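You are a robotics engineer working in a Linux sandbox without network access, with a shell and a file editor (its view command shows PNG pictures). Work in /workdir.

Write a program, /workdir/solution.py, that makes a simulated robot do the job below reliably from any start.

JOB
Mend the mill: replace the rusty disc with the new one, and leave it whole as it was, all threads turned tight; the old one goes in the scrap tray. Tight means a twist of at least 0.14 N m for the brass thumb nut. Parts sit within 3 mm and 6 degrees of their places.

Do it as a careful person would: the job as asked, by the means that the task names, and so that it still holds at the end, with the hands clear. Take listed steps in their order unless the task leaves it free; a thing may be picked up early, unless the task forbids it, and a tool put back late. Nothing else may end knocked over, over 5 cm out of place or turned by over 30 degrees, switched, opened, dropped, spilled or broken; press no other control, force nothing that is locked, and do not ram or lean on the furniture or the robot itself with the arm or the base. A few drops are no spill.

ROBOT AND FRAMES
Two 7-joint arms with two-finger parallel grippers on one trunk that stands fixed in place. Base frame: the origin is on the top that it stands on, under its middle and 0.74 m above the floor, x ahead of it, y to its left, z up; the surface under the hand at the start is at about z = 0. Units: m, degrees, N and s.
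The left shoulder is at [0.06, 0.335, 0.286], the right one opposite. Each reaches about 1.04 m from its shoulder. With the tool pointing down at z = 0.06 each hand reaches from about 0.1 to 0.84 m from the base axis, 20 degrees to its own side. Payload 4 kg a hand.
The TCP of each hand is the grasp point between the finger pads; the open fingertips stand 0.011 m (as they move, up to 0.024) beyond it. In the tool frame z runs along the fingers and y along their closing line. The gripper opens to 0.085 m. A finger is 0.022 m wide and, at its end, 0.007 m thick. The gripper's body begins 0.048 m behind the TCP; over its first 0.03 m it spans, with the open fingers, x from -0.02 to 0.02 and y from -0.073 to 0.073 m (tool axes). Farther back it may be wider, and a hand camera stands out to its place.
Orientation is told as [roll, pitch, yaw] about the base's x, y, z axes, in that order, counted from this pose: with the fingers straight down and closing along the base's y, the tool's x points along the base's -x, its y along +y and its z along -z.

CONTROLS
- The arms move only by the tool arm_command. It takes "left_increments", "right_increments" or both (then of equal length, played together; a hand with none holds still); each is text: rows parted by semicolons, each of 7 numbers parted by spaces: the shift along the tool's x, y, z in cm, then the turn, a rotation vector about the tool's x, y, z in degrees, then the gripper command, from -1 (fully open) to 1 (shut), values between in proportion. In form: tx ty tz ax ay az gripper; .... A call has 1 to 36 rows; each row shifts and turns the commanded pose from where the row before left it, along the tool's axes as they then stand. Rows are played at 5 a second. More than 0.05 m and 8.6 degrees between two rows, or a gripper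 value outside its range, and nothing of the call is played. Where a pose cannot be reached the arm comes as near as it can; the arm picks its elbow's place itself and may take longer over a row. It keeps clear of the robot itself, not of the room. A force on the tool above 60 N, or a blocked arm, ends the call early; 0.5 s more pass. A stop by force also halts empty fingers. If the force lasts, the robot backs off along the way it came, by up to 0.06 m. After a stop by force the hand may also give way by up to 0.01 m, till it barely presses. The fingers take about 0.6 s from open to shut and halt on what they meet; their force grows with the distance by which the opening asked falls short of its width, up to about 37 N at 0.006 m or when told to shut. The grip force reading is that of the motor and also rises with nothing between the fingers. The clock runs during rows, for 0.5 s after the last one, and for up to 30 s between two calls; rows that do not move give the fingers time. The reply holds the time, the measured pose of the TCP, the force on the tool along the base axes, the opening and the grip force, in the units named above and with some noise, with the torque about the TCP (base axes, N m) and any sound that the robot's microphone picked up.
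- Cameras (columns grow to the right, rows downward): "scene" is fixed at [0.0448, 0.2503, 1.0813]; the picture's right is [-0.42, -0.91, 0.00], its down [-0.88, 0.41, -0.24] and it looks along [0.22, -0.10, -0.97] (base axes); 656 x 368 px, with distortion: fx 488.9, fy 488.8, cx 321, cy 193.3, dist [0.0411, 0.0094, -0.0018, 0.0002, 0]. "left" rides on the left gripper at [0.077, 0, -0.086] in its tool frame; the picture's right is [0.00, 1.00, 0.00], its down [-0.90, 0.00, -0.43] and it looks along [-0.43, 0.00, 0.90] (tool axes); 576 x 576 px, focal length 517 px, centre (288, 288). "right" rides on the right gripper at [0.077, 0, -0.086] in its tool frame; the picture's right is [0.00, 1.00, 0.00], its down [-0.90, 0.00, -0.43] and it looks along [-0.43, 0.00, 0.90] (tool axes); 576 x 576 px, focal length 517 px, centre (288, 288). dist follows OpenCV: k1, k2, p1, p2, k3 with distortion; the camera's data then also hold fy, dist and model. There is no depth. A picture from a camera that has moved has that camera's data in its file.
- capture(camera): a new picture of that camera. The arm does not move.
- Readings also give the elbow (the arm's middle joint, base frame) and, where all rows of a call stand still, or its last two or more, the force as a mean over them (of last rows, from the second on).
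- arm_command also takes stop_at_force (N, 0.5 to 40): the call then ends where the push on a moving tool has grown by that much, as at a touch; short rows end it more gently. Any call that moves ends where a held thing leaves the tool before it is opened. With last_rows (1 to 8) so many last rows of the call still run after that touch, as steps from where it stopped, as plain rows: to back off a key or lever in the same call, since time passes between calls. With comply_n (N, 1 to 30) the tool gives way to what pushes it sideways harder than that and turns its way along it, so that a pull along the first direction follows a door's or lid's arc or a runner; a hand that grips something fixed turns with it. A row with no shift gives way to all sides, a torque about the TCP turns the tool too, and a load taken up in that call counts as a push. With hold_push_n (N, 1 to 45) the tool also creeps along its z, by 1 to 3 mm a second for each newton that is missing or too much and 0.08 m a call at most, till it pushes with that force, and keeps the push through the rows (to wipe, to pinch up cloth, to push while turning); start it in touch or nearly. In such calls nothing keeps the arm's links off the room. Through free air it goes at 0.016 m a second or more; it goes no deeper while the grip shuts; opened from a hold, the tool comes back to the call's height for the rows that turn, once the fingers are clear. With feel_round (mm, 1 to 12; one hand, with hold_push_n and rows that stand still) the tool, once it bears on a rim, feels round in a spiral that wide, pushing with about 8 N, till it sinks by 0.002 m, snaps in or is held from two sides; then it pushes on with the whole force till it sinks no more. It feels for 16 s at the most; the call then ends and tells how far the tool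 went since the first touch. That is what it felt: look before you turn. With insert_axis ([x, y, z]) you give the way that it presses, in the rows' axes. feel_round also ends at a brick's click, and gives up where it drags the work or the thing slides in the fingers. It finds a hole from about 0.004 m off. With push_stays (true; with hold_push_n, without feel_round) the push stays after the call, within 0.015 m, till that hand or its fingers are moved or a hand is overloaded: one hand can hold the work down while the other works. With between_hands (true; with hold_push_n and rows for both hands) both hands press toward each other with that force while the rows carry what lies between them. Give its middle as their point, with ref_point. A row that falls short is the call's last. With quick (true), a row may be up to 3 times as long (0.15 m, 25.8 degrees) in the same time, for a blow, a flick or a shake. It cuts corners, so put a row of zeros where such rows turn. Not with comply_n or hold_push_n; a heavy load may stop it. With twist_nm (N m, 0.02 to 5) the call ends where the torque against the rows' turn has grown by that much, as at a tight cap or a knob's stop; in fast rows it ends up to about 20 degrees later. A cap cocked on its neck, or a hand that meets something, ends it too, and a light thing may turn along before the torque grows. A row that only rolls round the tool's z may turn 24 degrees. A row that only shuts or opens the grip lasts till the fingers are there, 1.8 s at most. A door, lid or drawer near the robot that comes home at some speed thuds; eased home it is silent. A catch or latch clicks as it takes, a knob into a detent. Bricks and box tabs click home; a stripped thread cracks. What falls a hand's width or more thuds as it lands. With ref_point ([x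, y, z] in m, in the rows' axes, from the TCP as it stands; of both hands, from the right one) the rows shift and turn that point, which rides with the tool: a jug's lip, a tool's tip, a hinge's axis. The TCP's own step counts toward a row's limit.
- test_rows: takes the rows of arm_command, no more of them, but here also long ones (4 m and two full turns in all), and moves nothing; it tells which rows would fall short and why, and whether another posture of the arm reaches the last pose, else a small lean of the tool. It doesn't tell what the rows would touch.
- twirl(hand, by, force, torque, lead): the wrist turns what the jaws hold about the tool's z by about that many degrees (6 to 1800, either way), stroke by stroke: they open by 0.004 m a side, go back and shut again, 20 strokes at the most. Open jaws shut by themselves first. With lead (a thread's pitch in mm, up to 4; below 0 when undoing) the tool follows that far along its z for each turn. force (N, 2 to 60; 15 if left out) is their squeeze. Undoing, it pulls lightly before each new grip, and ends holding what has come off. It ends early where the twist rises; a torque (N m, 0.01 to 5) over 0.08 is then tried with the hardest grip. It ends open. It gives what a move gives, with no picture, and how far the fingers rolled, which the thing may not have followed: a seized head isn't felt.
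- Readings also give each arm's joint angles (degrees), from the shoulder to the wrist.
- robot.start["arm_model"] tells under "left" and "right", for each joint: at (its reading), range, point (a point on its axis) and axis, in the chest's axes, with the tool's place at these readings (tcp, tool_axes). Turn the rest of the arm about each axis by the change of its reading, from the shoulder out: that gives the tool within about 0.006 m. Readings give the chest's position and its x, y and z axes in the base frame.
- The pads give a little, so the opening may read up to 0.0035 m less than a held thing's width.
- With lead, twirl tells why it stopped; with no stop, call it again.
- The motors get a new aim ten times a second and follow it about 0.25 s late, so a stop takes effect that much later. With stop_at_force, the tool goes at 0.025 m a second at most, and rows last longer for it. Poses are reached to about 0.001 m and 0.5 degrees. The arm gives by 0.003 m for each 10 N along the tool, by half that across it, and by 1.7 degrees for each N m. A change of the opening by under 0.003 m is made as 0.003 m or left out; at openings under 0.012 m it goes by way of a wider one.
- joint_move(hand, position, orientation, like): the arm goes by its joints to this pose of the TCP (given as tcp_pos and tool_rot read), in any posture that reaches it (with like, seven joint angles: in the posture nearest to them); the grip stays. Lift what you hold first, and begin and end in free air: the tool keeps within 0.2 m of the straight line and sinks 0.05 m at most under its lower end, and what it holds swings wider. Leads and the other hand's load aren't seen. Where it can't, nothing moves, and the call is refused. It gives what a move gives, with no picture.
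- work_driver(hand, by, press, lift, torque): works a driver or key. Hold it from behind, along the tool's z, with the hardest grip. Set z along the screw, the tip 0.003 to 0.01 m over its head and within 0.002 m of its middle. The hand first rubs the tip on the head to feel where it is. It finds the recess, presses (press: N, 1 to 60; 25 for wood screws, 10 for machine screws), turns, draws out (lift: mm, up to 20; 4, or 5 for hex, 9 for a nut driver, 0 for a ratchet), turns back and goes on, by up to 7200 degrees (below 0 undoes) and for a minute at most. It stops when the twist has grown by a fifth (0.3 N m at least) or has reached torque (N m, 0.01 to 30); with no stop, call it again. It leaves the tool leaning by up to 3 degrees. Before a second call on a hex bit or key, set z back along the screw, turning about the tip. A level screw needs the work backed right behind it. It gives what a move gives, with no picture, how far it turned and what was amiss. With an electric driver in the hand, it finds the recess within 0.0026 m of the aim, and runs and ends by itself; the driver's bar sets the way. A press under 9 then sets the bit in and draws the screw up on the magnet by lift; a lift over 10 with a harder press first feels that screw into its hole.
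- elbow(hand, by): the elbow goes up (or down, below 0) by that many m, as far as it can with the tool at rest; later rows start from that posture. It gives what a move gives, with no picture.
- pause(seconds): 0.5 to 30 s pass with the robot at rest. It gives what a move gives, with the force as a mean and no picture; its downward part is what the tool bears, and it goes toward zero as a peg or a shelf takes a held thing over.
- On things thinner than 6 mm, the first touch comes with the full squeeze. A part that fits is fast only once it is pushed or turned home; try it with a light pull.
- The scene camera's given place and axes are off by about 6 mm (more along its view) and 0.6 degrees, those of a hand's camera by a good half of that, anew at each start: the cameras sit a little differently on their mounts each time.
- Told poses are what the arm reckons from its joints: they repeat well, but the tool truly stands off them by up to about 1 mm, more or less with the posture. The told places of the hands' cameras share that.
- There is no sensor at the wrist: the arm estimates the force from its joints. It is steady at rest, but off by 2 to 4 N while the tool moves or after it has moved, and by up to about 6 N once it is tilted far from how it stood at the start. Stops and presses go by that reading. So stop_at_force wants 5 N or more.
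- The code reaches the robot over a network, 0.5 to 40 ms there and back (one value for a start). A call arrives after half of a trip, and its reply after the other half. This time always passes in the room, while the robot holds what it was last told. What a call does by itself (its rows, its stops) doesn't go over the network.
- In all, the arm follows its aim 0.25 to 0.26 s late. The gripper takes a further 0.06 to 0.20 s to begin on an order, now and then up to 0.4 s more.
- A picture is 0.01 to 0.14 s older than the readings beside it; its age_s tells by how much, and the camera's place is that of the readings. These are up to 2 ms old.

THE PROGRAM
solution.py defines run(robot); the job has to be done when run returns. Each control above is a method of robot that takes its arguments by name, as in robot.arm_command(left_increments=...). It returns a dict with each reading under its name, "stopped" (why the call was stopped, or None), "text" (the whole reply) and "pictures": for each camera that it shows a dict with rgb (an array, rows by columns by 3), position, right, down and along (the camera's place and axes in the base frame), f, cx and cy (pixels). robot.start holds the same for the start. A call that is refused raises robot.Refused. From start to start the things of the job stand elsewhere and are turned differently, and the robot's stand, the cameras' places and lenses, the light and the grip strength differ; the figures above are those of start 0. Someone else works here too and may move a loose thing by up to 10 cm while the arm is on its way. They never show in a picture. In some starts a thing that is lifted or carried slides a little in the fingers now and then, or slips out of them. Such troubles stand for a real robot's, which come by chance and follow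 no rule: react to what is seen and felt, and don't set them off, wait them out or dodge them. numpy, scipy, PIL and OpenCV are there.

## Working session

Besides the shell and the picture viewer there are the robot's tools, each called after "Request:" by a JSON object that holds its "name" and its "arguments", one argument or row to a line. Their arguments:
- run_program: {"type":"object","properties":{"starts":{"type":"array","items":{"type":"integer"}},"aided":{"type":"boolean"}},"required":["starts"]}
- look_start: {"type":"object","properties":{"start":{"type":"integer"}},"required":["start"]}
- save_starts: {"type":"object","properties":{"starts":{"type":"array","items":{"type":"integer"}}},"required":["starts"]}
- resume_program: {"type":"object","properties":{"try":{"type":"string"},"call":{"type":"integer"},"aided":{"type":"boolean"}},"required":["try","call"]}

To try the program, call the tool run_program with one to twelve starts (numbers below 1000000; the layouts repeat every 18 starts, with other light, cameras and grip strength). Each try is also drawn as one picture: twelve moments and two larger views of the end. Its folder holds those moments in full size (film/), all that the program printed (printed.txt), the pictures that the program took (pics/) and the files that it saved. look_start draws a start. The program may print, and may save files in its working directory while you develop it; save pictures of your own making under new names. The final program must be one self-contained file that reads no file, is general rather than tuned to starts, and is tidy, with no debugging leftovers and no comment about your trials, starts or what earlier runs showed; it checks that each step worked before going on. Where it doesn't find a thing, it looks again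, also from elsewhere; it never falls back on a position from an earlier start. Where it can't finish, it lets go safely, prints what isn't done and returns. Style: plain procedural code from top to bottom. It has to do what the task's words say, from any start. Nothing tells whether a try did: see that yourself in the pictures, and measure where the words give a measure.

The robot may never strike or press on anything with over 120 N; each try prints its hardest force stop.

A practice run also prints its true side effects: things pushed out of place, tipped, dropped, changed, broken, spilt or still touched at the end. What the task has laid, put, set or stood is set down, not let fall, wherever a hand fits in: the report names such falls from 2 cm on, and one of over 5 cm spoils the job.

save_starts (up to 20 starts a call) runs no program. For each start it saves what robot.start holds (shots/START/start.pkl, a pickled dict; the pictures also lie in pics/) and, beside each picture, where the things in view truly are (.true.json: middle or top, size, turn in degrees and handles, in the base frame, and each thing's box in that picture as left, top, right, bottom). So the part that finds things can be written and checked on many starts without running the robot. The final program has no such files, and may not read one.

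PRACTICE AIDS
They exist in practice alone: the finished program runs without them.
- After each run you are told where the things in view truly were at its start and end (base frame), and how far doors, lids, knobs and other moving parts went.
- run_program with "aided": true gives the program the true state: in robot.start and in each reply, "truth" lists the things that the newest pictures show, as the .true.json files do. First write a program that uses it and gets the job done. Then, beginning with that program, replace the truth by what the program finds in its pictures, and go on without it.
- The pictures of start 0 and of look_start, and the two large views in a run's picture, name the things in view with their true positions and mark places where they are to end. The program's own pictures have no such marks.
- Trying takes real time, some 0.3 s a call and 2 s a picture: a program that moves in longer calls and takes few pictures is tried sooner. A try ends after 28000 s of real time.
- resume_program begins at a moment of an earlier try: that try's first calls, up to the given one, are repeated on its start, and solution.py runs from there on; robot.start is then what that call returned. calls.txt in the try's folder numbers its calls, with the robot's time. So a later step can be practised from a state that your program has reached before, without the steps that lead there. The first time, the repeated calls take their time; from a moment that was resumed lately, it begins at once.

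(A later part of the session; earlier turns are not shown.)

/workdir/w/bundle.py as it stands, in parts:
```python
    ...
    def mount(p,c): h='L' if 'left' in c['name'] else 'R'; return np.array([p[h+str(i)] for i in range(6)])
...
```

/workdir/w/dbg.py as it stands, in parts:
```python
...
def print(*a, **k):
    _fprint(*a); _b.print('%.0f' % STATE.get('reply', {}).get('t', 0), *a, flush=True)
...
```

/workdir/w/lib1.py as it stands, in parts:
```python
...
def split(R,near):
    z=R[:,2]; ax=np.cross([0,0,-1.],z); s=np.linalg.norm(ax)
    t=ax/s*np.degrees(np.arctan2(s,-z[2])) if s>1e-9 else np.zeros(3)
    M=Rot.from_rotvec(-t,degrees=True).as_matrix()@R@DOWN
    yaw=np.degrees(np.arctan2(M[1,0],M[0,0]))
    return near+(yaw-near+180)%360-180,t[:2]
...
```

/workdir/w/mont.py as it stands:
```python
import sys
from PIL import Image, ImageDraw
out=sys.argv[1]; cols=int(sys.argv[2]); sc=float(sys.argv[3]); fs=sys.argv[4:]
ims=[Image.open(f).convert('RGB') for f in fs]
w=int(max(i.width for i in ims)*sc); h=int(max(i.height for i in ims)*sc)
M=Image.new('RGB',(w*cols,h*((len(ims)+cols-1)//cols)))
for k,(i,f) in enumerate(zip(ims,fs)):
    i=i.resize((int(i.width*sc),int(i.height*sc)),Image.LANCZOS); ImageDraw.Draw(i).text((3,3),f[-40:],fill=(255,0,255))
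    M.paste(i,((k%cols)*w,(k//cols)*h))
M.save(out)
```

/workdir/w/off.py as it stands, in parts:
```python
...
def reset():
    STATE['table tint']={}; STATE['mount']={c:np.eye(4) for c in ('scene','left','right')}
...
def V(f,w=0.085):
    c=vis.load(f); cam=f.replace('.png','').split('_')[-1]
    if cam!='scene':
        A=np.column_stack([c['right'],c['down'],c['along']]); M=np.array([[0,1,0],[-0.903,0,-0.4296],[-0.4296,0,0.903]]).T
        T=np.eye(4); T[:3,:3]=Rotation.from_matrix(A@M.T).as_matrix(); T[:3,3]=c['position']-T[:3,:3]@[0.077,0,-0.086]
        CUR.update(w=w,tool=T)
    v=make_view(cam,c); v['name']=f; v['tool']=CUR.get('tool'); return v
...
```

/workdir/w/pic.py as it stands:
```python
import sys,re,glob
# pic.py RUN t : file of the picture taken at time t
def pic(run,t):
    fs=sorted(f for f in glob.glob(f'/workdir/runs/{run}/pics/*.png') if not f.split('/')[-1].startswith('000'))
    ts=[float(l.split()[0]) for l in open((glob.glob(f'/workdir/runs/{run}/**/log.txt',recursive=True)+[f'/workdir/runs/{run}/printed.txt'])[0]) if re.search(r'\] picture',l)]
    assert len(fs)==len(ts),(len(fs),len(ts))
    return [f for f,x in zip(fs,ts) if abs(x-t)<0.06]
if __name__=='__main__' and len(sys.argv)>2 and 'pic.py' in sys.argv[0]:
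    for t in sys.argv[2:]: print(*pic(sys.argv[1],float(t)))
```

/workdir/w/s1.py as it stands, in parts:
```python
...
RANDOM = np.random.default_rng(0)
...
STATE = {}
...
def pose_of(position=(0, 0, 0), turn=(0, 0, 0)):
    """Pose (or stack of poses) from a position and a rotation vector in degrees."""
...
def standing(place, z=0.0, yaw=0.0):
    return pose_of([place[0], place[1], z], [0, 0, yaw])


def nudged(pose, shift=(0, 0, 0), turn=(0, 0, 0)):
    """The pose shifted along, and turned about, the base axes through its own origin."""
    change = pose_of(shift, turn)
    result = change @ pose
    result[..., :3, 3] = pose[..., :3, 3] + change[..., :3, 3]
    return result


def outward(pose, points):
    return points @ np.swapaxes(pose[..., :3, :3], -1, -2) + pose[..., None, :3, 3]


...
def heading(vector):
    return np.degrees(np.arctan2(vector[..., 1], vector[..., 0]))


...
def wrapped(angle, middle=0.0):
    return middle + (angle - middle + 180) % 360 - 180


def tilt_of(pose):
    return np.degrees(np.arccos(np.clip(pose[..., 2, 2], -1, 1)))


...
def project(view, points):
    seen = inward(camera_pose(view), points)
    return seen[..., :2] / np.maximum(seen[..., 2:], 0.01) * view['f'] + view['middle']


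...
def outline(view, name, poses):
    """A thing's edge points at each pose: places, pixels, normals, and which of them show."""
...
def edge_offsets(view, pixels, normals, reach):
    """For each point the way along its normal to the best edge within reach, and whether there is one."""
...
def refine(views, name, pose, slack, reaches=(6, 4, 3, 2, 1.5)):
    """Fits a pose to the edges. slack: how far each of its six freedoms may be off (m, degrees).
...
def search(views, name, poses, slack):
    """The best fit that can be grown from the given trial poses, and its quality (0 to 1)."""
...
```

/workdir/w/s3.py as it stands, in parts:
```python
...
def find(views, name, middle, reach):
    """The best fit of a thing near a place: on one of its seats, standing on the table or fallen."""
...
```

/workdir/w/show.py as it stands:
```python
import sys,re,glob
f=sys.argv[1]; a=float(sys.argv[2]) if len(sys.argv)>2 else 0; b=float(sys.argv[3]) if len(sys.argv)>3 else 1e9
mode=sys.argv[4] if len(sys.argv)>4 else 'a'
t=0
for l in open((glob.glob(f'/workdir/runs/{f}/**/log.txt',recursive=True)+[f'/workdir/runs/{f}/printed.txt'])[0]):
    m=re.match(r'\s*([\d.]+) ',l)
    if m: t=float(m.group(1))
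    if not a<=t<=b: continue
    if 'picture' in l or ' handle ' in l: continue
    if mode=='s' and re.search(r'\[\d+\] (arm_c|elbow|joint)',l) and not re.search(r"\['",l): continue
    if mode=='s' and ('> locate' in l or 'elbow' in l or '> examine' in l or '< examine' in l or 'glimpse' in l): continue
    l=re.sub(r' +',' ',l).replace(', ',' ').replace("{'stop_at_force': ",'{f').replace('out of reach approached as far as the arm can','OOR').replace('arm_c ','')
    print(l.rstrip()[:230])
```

```bash
cd /workdir; python3 w/show.py 035_start808 612 853 s | cut -c1-220 | grep -v -E "mill\b.*= \[|track \[view mill" | head -70
```

```text
 614.2 - track [view nut 0.25] = True (180.3 58.4 0.0 y120.0 t0.0) q 0.81 TRUE c(180 59 9) y152.0 t0 z[0.0 0.018]
 618.3 - track [view nut 0.25] = True (180.2 58.3 0.0 y120.0 t0.0) q 0.68 s0.68 TRUE c(180 59 9) y152.0 t0 z[0.0 0.018]
 620.5 < pick_up = mill 2.4s
 620.5 > set_down [mill]
 622.4 [277] l 16 {f10} [179.9 58.5 67.5] [0.0 0.0 120.1] F [0.2 1.8 -4.2] w 0.0204 q [65 24 0 132 0 22 -6] e [138 171 668] ['stopped in row 8 (left hand): the held thing left the tool; the commanded pose is now the meas
 622.4 > recover [nut the nut slipped out of the fingers]
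Trying again: the nut slipped out of the fingers.
 667.8 - find [[view view view] nut [0.18 0.058 0.039] 0.15] = [(188.7 67.6 15.0 y126.3 t90.3) 0.615] TRUE c(195 74 15) y126.0 t90 z[-0.003 0.034] 11.4s
 667.8 > pick_up [nut mill]
 667.8 > plan_move [nut mill]
 667.8 < plan_move = [left (17.2 0.0 9.0 y0.0 t82.5) table]
 667.8 > reach_for [left nut (17.2 0.0 9.0 y0.0 t82.5)]
 683.9 - track [view nut 0.25] = True (188.0 67.5 13.8 y-37.0 t90.8) q 0.80 TRUE c(195 74 15) y126.0 t90 z[-0.003 0.034]
 688.0 - track [view nut 0.25] = True (187.9 67.1 14.4 y-44.1 t90.4) q 0.83 TRUE c(195 74 15) y126.0 t90 z[-0.003 0.034]
 689.9 < pick_up = table
 689.9 > set_down [table]
 694.3 - measure_load [view nut] = None (188.3 67.2 88.2 y-69.9 t89.3) held(-10.8 0.3 16.1 y0.9 t83.8) q 0.58 s0.64 TRUE c(196 73 89) y126.0 t90 z[0.07 0.107]
 697.3 - measure_load [view nut] = None (180.5 60.4 88.8 y-72.0 t91.2) held(-10.5 0.1 15.6 y27.0 t82.7) q 0.68 s0.90 TRUE c(190 61 89) y90.0 t91 z[0.071 0.107]
 702.8 [311] l 5 {f6} [188.1 61.2 31.2] [3.5 7.1 -178.8] F [2.0 1.6 -1.1] w 0.0292 q [76 30 8 140 18 4 -88] e [115 122 648] ['stopped in row 5 (left hand): the force on the tool changed by as much as was asked; the comma
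 723.5 - find [[view view view] nut [0.18 0.06 0.015] 0.15] = [(180.1 59.9 14.7 y-88.8 t90.3) 0.574] TRUE c(189 61 15) y91.0 t90 z[-0.002 0.033] 11.9s
 723.5 > pick_up [nut mill]
 723.5 > plan_move [nut mill]
 723.5 < plan_move = [left (-19.6 0.0 18.0 y180.0 t120.0) mill]
 723.5 > reach_for [left nut (-19.6 0.0 18.0 y180.0 t120.0)]
 743.8 - track [view nut 0.25] = True (180.3 60.0 13.5 y90.2 t89.9) q 0.67 s0.73 TRUE c(189 61 15) y91.0 t90 z[-0.002 0.033]
 748.3 - track [view nut 0.25] = True (180.6 60.5 12.7 y84.6 t88.5) q 0.68 s0.70 TRUE c(189 61 15) y91.0 t90 z[-0.002 0.033]
 750.5 < pick_up = mill 2.2s
 750.5 > set_down [mill]
 755.1 - measure_load [view nut] = None (180.1 60.1 89.0 y89.8 t89.8) held(6.2 -0.1 25.7 y-179.6 t118.9) q 0.62 s0.58 TRUE c(188 61 90) y91.0 t90 z[0.073 0.107]
 769.9 - measure_load [view nut] = None (353.8 166.1 178.7 y-118.2 t12.5) held(0.9 -0.0 29.7 y176.3 t131.4) q 0.44 s0.57 TRUE c(356 171 184) y-44.0 t1 z[0.175 0.193]
 774.5 [341] l 6 {f6} [371.3 190.1 142.4] [-0.2 -48.8 -123.0] F [4.1 3.5 -0.5] w 0.0292 q [-6 39 1 106 -37 74 -25] e [328 364 609] ['stopped in row 3 (left hand): the force on the tool changed by as much as was asked; th
 778.0 - measure_load [view nut] = None (359.3 171.6 167.4 y-120.7 t0.3) held(1.3 -0.0 29.5 y176.3 t131.4) q 0.44 s0.37 TRUE c(361 175 174) y-46.0 t13 z[0.161 0.186]
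 782.1 [346] l 6 {f6} [369.7 189.6 142.5] [-0.3 -48.8 -123.0] F [2.9 3.8 -2.9] w 0.0292 q [-7 39 0 107 -36 73 -25] e [326 367 610] ['stopped in row 3 (left hand): the force on the tool changed by as much as was asked; th
 785.5 - measure_load [view nut] = None (358.5 172.0 167.9 y-120.8 t0.2) held(1.7 -0.0 29.3 y176.3 t131.4) q 0.43 s0.43 TRUE c(360 175 174) y-46.0 t13 z[0.162 0.187]
 789.7 [351] l 6 {f6} [368.5 187.4 142.1] [-0.3 -48.8 -123.0] F [2.9 2.4 -2.2] w 0.0292 q [-6 39 0 107 -36 73 -25] e [326 368 610] ['stopped in row 3 (left hand): the force on the tool changed by as much as was asked; th
 793.2 - measure_load [view nut] = None (358.0 171.6 167.0 y-120.8 t0.2) held(1.7 -0.0 29.3 y176.3 t131.4) q 0.33 s0.38 TRUE c(360 175 174) y-46.0 t13 z[0.161 0.186]
 797.4 [356] l 6 {f6} [371.0 188.9 142.3] [-0.3 -48.8 -123.0] F [2.3 3.9 -0.8] w 0.0292 q [-7 39 0 106 -36 73 -26] e [327 368 608] ['stopped in row 3 (left hand): the force on the tool changed by as much as was asked; th
 800.8 - measure_load [view nut] = None (357.7 171.0 167.2 y-120.7 t0.2) held(1.7 -0.0 29.3 y176.3 t131.4) q 0.37 s0.38 TRUE c(360 174 174) y-46.0 t13 z[0.161 0.186]
 805.0 [361] l 6 {f6} [368.8 189.4 142.3] [-0.3 -48.8 -123.0] F [2.4 3.6 -2.2] w 0.0292 q [-7 39 0 107 -36 73 -25] e [326 368 610] ['stopped in row 3 (left hand): the force on the tool changed by as much as was asked; th
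 808.4 > recover [nut the nut does not go onto the mill]
Trying again: the nut does not go onto the mill.
 808.4 > set_down [mill]
 809.1 - measure_load [view nut] = None (358.1 170.9 166.8 y-120.8 t0.2) held(1.7 -0.0 29.3 y176.3 t131.4) q 0.34 s0.42 TRUE c(360 174 173) y-46.0 t13 z[0.161 0.186]
 812.2 - measure_load [view nut] = None (358.9 170.9 167.3 y-165.9 t0.2) held(2.0 -0.0 28.6 y176.3 t131.7) q 0.51 s0.49 TRUE c(362 172 174) y-91.0 t13 z[0.161 0.187]
 816.3 [370] l 6 {f6} [377.7 174.8 142.4] [-0.2 -48.5 -168.1] F [-0.1 3.8 1.1] w 0.0292 q [10 49 0 82 -16 94 -17] e [376 275 557] ['stopped in row 3 (left hand): the force on the tool changed by as much as was asked; the
 819.8 - measure_load [view nut] = None (357.7 170.8 167.3 y-165.8 t0.2) held(2.6 -0.0 28.5 y176.2 t131.3) q 0.54 s0.51 TRUE c(360 172 174) y-91.0 t13 z[0.161 0.187]
 823.9 [375] l 6 {f6} [377.3 174.4 142.5] [-0.2 -48.5 -168.1] F [1.0 3.5 -1.0] w 0.0292 q [10 49 0 82 -16 94 -17] e [377 274 557] ['stopped in row 3 (left hand): the force on the tool changed by as much as was asked; the
 827.3 - measure_load [view nut] = None (358.3 170.8 167.1 y-165.8 t0.1) held(2.7 -0.1 28.0 y176.3 t131.5) q 0.54 s0.50 TRUE c(360 172 174) y-91.0 t13 z[0.161 0.187]
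 831.5 [380] l 6 {f6} [376.2 173.5 142.5] [-0.3 -48.5 -168.1] F [0.9 2.6 -0.6] w 0.0292 q [10 49 0 82 -16 93 -17] e [376 275 558] ['stopped in row 3 (left hand): the force on the tool changed by as much as was asked; the
 834.9 - measure_load [view nut] = None (358.7 171.1 167.1 y-165.7 t0.2) held(3.0 -0.1 27.7 y176.2 t131.4) q 0.54 s0.51 TRUE c(360 172 174) y-91.0 t13 z[0.161 0.187]
 839.1 [385] l 6 {f6} [378.7 174.0 142.5] [-0.2 -48.5 -168.1] F [0.1 3.3 1.5] w 0.0292 q [10 50 0 81 -16 94 -17] e [377 275 556] ['stopped in row 3 (left hand): the force on the tool changed by as much as was asked; the 
 842.5 - measure_load [view nut] = None (358.8 171.1 166.9 y-165.6 t0.3) held(3.5 -0.2 27.6 y176.1 t131.5) q 0.57 s0.45 TRUE c(360 171 173) y-91.0 t13 z[0.161 0.186]
 846.7 [390] l 6 {f6} [376.4 174.8 142.6] [-0.2 -48.5 -168.1] F [1.0 2.4 -0.1] w 0.0292 q [10 49 -1 82 -16 93 -17] e [375 276 558] ['stopped in row 3 (left hand): the force on the tool changed by as much as was asked; th
 850.2 > recover [nut the nut does not go onto the mill]
Trying again: the nut does not go onto the mill.
 850.2 > set_down [table]
 850.9 - measure_load [view nut] = None (360.2 169.5 164.8 y-167.3 t10.6) held(5.7 0.8 28.1 y178.1 t120.9) q 0.57 s0.70 TRUE c(360 171 174) y-91.0 t13 z[0.161 0.186]
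 850.9 > recover [nut the nut cannot be set on the table in this grip]
Trying again: the nut cannot be set on the table in this grip.
 850.9 > set_down [table]
 852.2 - measure_load [view nut] = None (360.4 169.4 164.8 y-167.3 t10.6) held(5.8 0.8 28.0 y178.1 t120.9) q 0.69 s0.45 TRUE c(360 171 174) y-91.0 t13 z[0.161 0.186]
 852.2 > recover [nut the nut cannot be set on the table in this grip]
Trying again: the nut cannot be set on the table in this grip.
 852.2 > set_down [table]
```

```bash
cd /workdir; for r in 035_start404 034_start12 034_start15 034_start17 034_start16; do echo $r; grep -h calibrate runs/$r/log.txt | sed -E 's/ +/ /g; s/.*= //'; grep -E "\] picture|find \[\[view view view\] crank" runs/$r/log.txt | grep -B3 "find" | grep -v "^--" | sed -E 's/ +/ /g; s/\[[0-9]+\] picture//' | tr '\n' ' ' | sed -E 's/([0-9]s) /\1\n/g' | cut -c1-230 | head -5; done
```

```text
035_start404
True [ 3.38 1.9 -8.04] [ 0.18 -0.13 -0.03] 2.9s
 382.3  left  388.6  left  394.9  left  394.9 - find [[view view view] crank [0.332 0.226 0.131] 0.15] = [(330.1 212.0 60.8 y-100.8 t46.5) 0.309] TRUE c(302 180 86) y-92.0 t56 z[-0.003, 0.175] 18.9s
 423.1  left  429.3  left  435.6  left  435.6 - find [[view view view] crank [0.331 0.206 0.072] 0.15] = [(331.8 211.5 63.6 y-98.1 t48.2) 0.33] TRUE c(302 180 86) y-92.0 t56 z[-0.003, 0.175] 18.5s
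034_start12
True [ 2.59 0.97 -0.56] [-0.26 -0.17 -0.13] 2.8s
True [ 2.18 -0.28 -0.07] [-0.09 0.19 0.11] 1.7s
 418.4  left  424.8  left  431.1  left  431.1 - find [[view view view] crank [0.355 0.247 0.132] 0.15] = [(358.8 251.2 116.8 y-157.5 t86.8) 0.311] TRUE c(366 207 107) y-163.0 t90 z[0.029, 0.185] 10.6s
 451.1  left  457.3  left  463.6  left  463.6 - find [[view view view] crank [ 0.255 -0.053 0. ] 0.15] = [(261.6 -44.6 0.0 y-73.3 t0.0) 0.192] TRUE c(366 207 107) y-163.0 t90 z[0.029, 0.185]   587.0  right  593.2  right  599.5  ri
034_start15
True [-5.24 -0.83 -0.04] [-0.19 0.21 0.1 ] 2.3s
 460.6  left  466.9  left  473.1  left  473.1 - find [[view view view] crank [0.385 0.315 0.131] 0.15] = [(383.8 311.0 116.8 y-151.9 t87.4) 0.519] TRUE c(396 268 108) y-152.0 t88 z[0.029, 0.187] 11.3s
 597.4  left  603.7  left  609.9  left  609.9 - find [[view view view] crank [0.404 0.32 0.161] 0.15] = [(481.8 215.6 0.0 y-43.3 t0.0) 0.206] TRUE c(506 204 19) y-52.0 t148 z[-0.059, 0.097]   618.3  left  624.5  left  630.7  left 
034_start17
True [-2.58 0.05 -4.49] [-0.24 -0.04 -0.03] 2.1s
True [ 0.69 -0.49 -2.04] [-0.12 -0.22 -0.11] 1.5s
 485.6  left  492.0  left  498.3  left  498.3 - find [[view view view] crank [0.352 0.247 0.132] 0.15] = [(335.2 244.2 119.9 y-64.5 t94.7) 0.475] TRUE c(298 224 107) y-65.0 t95 z[0.025, 0.188] 13.7s
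 614.5  right  620.7  right  627.0  right  627.0 - find [[view view view] crank [0.378 0.076 0.172] 0.15] = [(368.3 -96.4 55.2 y125.5 t153.4) 0.516] TRUE c(344 -77 19) y126.0 t151 z[-0.054, 0.092] 7.1s
 636.2  right  642.5  right  648.8  right  648.8 - find [[view view view] crank [ 0.368 -0.096 0.055] 0.15] = [(369.8 -99.7 53.0 y125.5 t151.6) 0.652] TRUE c(344 -77 19) y126.0 t151 z[-0.054, 0.092] 6.6s
 678.9  right  685.2  right  691.5  right  691.5 - find [[view view view] crank [ 0.37 -0.1 0.053] 0.15] = [(369.9 -99.6 53.4 y125.4 t151.3) 0.677] TRUE c(344 -77 19) y126.0 t151 z[-0.054, 0.092] 6.8s
 721.5  right  727.8  right  734.1  right  734.1 - find [[view view view] crank [ 0.37 -0.1 0.053] 0.15] = [(369.8 -99.7 53.4 y125.5 t151.5) 0.645] TRUE c(344 -77 19) y126.0 t151 z[-0.054, 0.092] 6.6s
034_start16
True [-1.88 0.35 -1.09] [ 0.14 -0.15 -0.09] 2.9s
True [-1.82 -0.16 1.77] [0.22 0.01 0.03] 1.8s
 454.2  left  460.4  left  466.7  left  466.7 - find [[view view view] crank [0.372 0.216 0.131] 0.15] = [(384.6 222.4 70.8 y-64.9 t58.7) 0.558] TRUE c(369 183 85) y-65.0 t59 z[-0.004, 0.174] 14.7s
```

```bash
cd /workdir; python3 w/mont.py /tmp/m.png 3 0.8 $(python3 w/pic.py 035_start404 423.1 429.3 435.6) $(python3 w/pic.py 034_start12 418.4 424.8 431.1) $(python3 w/pic.py 034_start17 678.9 685.2 691.5)
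```

```text
(no output)
```

View /tmp/m.png

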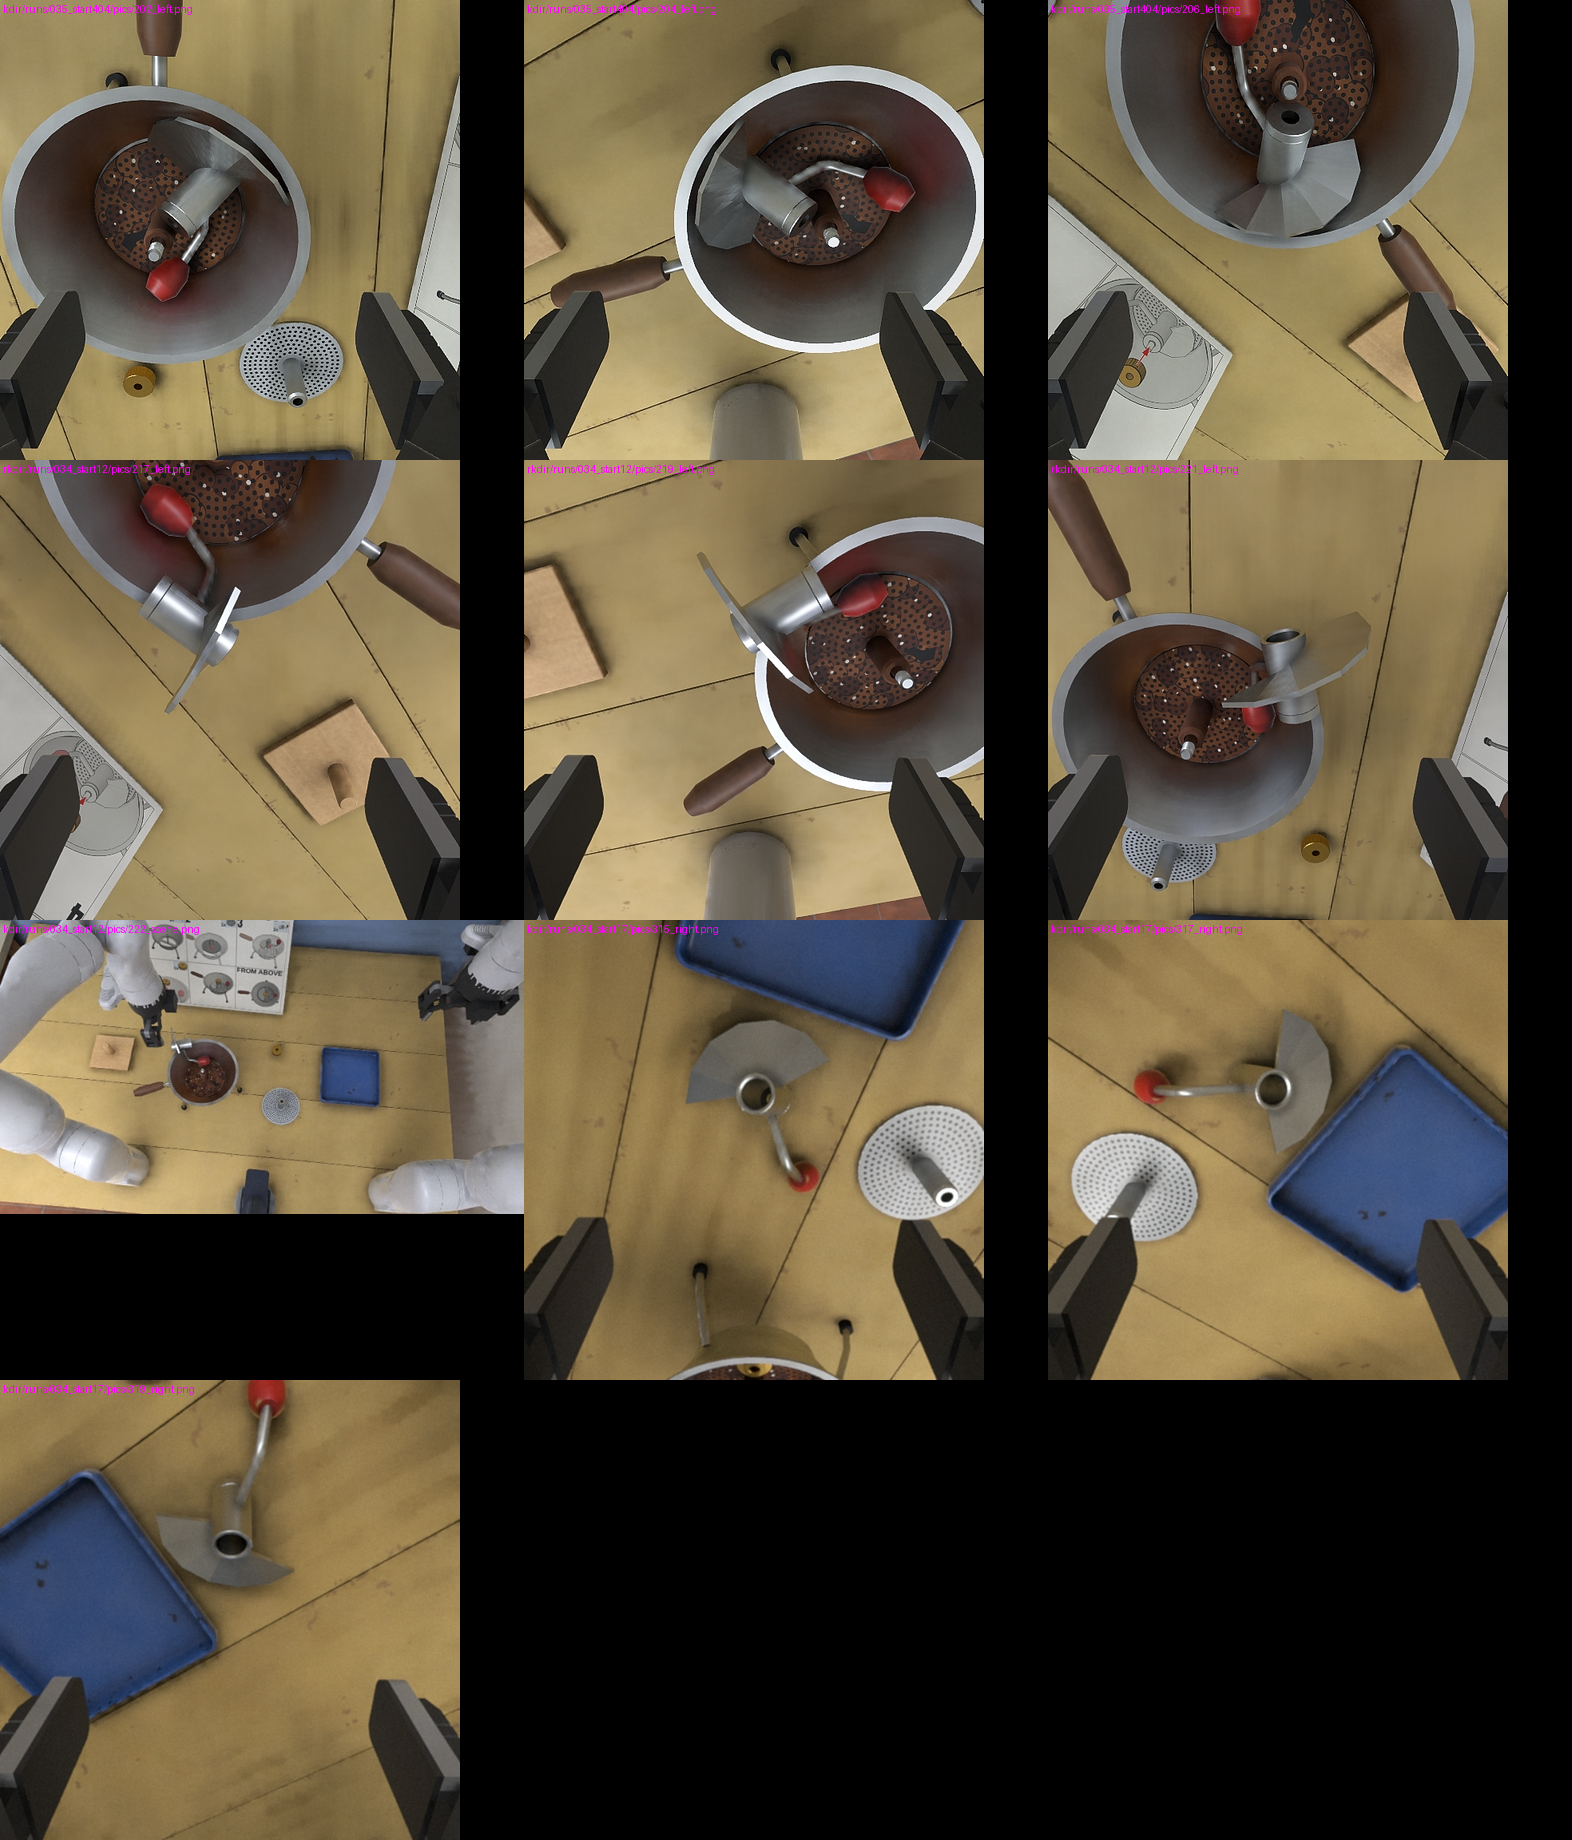

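```bash
cd /workdir; cat > w/cases.py <<'E'
# collects fallen-part view triples from the logs -> w/cases.pkl
import re,glob,pickle,sys,numpy as np
out=[]
for d in sorted(glob.glob('/workdir/runs/0[2-9]*')):
    logs=glob.glob(d+'/**/log.txt',recursive=True)+[d+'/printed.txt']
    try: L=open(logs[0]).read().split('\n')
    except: continue
    fs=sorted(f for f in glob.glob(d+'/pics/*.png') if not f.split('/')[-1].startswith('000'))
    if len(fs)!=sum('] picture' in l for l in L) or int(d.split('/')[-1][:3])<27: continue
    k=0; pics=[]; mount={}; mill=None; slipped=False; seen=set()
    for l in L:
        if '] picture' in l: pics.append(fs[k]); k+=1
        m=re.search(r'calibrate .*= True \[(.*?)\] \[(.*?)\]',l)
        if m: mount[pics[-1].split('_')[-1][:-4]]=([float(x) for x in m[1].split()],[float(x) for x in m[2].split()])
        m=re.search(r'find \[\[view view view.*?\] mill .*= \[\(([-\d.]+) ([-\d.]+)',l)
        if m: mill=(float(m[1]),float(m[2]))
        if 'slipped' in l: slipped=True
        m=re.search(r'^\s*([\d.]+) .*find \[\[view view view\] (nut|crank|old disc|new disc) \[(.*?)\] 0.15\] = \[(.*?) ([\d.e-]+)\] TRUE c\((.*?)\) y([-\d.]+) t(\d+)',l)
        if m and slipped:
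            cam=pics[-1].split('_')[-1][:-4]; c=[float(x) for x in m[6].split()]; spot=[float(x)*1000 for x in m[3].split()]
            key=(m[2],m[6])
            if cam in mount and np.hypot(c[0]-spot[0],c[1]-spot[1])<130 and (int(m[8])>3 or c[2]>30 and m[2]=='nut' and c[2]<110) and sum(x==key for x in [o['key'] for o in out if o['run']==d])<2:
                out.append(dict(run=d,t=float(m[1]),name=m[2],spot=spot,pics=pics[-3:],cam=cam,mount=mount[cam],mill=mill,c=c,yaw=float(m[7]),tilt=int(m[8]),q=float(m[5]),key=key))
pickle.dump(out,open('/workdir/w/cases.pkl','wb'))
import collections; print(collections.Counter(o['name'] for o in out))
E
python3 w/cases.py
cat > w/p5.py <<'E'
exec(open('/workdir/w/off.py').read())
_o,_t=opening_of,tool_pose
exec(open('/workdir/w/s2.py').read()); exec(open('/workdir/w/s3.py').read())
opening_of,tool_pose=_o,_t
import pickle
CASES=pickle.load(open('/workdir/w/cases.pkl','rb'))
CEN={'crank':[.0125,0,.043],'nut':[0,0,.009]}
def load(o):
    reset(); STATE['mount'][o['cam']]=pose_of(np.array(o['mount'][0])/1000,o['mount'][1]); STATE['at']={'mill':standing(np.array(o['mill'])/1000)}; STATE['handled']={o['name']}
    return [V(f) for f in o['pics']]
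def err(o,p):
    if p is None: return 999,999
    e=np.linalg.norm(outward(p,np.array([CEN.get(o['name'],[0,0,.025])]))[0]*1000-o['c'])
    return e,max(abs(tilt_of(p)-o['tilt']),abs(wrapped(heading(p[:3,0])-o['yaw'])) if o['name']=='crank' else 0)
def bench(sel):
    for i,o in enumerate(CASES):
        if not sel(i,o): continue
        vs=load(o); t0=time.time(); p,q=find(vs,o['name'],np.array(o['spot'])/1000,0.15); e=err(o,p)
        print(i,o['run'][14:],o['t'],o['name'],'z%d t%d'%(o['c'][2],o['tilt']),'was %.2f now %.2f'%(o['q'],q),'err %.1f mm %.0f deg'%e,'%.0fs'%(time.time()-t0),'' if e[0]<3 and e[1]<5 else 'BAD',flush=True)
if __name__=='__main__' and len(sys.argv)>1: bench(lambda i,o:sys.argv[1] in o['name'] or str(i) in sys.argv[1:])
E
(python3 w/p5.py crank > /tmp/a.txt &  python3 w/p5.py nut > /tmp/b.txt; python3 w/p5.py disc >> /tmp/b.txt; wait); cat /tmp/a.txt /tmp/b.txt
```

```text
Counter({'nut': 19, 'crank': 16, 'old disc': 4})
0 028_start6 669.8 crank z46 t38 was 0.62 now 0.62 err 2.7 mm 1 deg 8s 
1 029_start12 430.4 crank z123 t11 was 0.75 now 0.75 err 0.5 mm 0 deg 28s 
2 029_start15 442.2 crank z125 t17 was 0.66 now 0.66 err 0.8 mm 0 deg 26s 
3 029_start16 419.0 crank z118 t8 was 0.81 now 0.80 err 0.3 mm 1 deg 29s 
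4 029_start17 451.7 crank z122 t10 was 0.79 now 0.79 err 0.9 mm 1 deg 27s 
6 030_start12 422.2 crank z107 t90 was 0.45 now 0.30 err 1.5 mm 3 deg 16s 
11 030_start17 444.6 crank z30 t51 was 0.66 now 0.66 err 1.8 mm 0 deg 12s 
12 030_start17 462.3 crank z30 t51 was 0.58 now 0.58 err 0.9 mm 0 deg 12s 
16 034_start12 431.1 crank z107 t90 was 0.31 now 0.45 err 1.6 mm 1 deg 16s 
19 034_start15 473.1 crank z108 t88 was 0.52 now 0.53 err 0.9 mm 1 deg 17s 
22 034_start16 466.7 crank z85 t59 was 0.56 now 0.24 err 3.7 mm 7 deg 20s BAD
30 034_start17 498.3 crank z107 t95 was 0.47 now 0.30 err 1.5 mm 3 deg 18s 
31 034_start17 648.8 crank z19 t151 was 0.65 now 0.65 err 3.8 mm 0 deg 9s BAD
32 034_start17 691.5 crank z19 t151 was 0.68 now 0.67 err 3.9 mm 1 deg 10s BAD
35 035_start404 394.9 crank z86 t56 was 0.31 now 0.29 err 4.6 mm 8 deg 20s BAD
36 035_start404 435.6 crank z86 t56 was 0.33 now 0.62 err 1.9 mm 0 deg 22s 
5 030_start12 288.5 nut z114 t11 was 0.78 now 0.77 err 0.6 mm 2 deg 15s 
7 030_start15 295.1 nut z62 t180 was 0.41 now 0.68 err 0.8 mm 2 deg 16s 
8 030_start15 313.9 nut z62 t180 was 0.46 now 0.67 err 0.6 mm 0 deg 17s 
9 030_start16 282.5 nut z70 t122 was 0.66 now 0.66 err 0.6 mm 1 deg 15s 
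10 030_start16 319.6 nut z70 t122 was 0.58 now 0.56 err 0.7 mm 1 deg 16s 
15 034_start12 289.5 nut z114 t8 was 0.78 now 0.79 err 1.1 mm 2 deg 17s 
17 034_start15 296.9 nut z62 t180 was 0.58 now 0.56 err 0.5 mm 1 deg 13s 
18 034_start15 338.6 nut z62 t180 was 0.54 now 0.55 err 0.4 mm 0 deg 11s 
20 034_start16 283.6 nut z70 t125 was 0.68 now 0.67 err 0.2 mm 1 deg 17s 
21 034_start16 327.0 nut z70 t125 was 0.65 now 0.58 err 0.1 mm 1 deg 16s 
23 034_start16 540.5 nut z62 t180 was 0.79 now 0.78 err 1.2 mm 1 deg 15s 
24 034_start16 607.9 nut z9 t180 was 0.73 now 0.72 err 1.5 mm 1 deg 12s 
25 034_start16 707.1 nut z9 t180 was 0.68 now 0.70 err 1.1 mm 1 deg 12s 
26 034_start16 895.6 nut z15 t90 was 0.54 now 0.54 err 1.1 mm 1 deg 10s 
27 034_start16 959.9 nut z15 t90 was 0.51 now 0.51 err 0.4 mm 0 deg 11s 
28 034_start17 290.4 nut z62 t180 was 0.75 now 0.73 err 1.0 mm 1 deg 15s 
29 034_start17 316.3 nut z62 t180 was 0.68 now 0.67 err 0.9 mm 0 deg 16s 
37 035_start808 667.8 nut z15 t90 was 0.61 now 0.61 err 1.4 mm 0 deg 11s 
38 035_start808 723.5 nut z15 t90 was 0.57 now 0.58 err 1.1 mm 1 deg 12s 
13 030_start17 637.1 old disc z23 t133 was 0.64 now 0.69 err 3.0 mm 0 deg 5s BAD
14 030_start17 653.0 old disc z23 t133 was 0.68 now 0.70 err 1.9 mm 0 deg 8s 
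33 035_start303 458.1 old disc z102 t39 was 0.74 now 0.74 err 0.7 mm 0 deg 13s 
34 035_start303 484.7 old disc z102 t39 was 0.74 now 0.77 err 0.6 mm 0 deg 12s 
```

```bash
cd /workdir; cat > w/p6.py <<'E'
import sys; sys.argv,A=sys.argv[:1],sys.argv[1:]
exec(open('/workdir/w/p5.py').read())
rows=[]; best={}
try: best=pickle.load(open('/tmp/best.pkl','rb'))
except: pass
for i in map(int,A):
    o=CASES[i]; vs=load(o); n=o['name']; k=(o['run'],o['t'])
    p,q=refine(vs,n,best[k],[.002]*3+[3]*3,(3,2,1.5)) if k in best else find(vs,n,np.array(o['spot'])/1000,0.15)
    for r in range(40):
        j=RANDOM.normal(size=6)*[.001,.001,.001,2,2,2]; p2,q2=refine(vs,n,nudged(p,j[:3],j[3:]),[.005]*3+[12]*3)
        if q2>q: p,q=p2,q2
    best[k]=p; print(i,'%.2f'%q,err(o,p)); row=[]
    for v in vs:
        c=project(v,outward(p,np.array([[.01,0,.04]])))[0]; S=2.2
        M=np.array([[S,0,250-S*c[0]],[0,S,250-S*c[1]]]); im=cv2.warpAffine(np.uint8(np.clip(v['image']*1.25,0,255)),M,(500,500),flags=cv2.INTER_CUBIC)
        _,px,nn,shown,_=(a[0] for a in outline(v,n,p[None])); of,f=edge_offsets(v,px,nn,1.5)
        for u,g in zip(px[shown]*S+M[:,2],(f&(abs(of)<0.9))[shown]): cv2.circle(im,(int(round(u[0])),int(round(u[1]))),2,(0,255,0) if g else (255,0,255),-1)
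        row.append(im)
    rows.append(np.hstack(row))
pickle.dump(best,open('/tmp/best.pkl','wb'))
cv2.imwrite('/tmp/m.png',np.vstack(rows)[...,::-1])
E
python3 w/p6.py 16 36 32
```

```text
16 0.31 (np.float64(21.014465148721566), np.float64(2.956483476119587))
36 0.69 (np.float64(1.902598756817376), np.float64(0.6755741267249391))
32 0.73 (np.float64(3.862209532096261), np.float64(0.6396023746490869))
```

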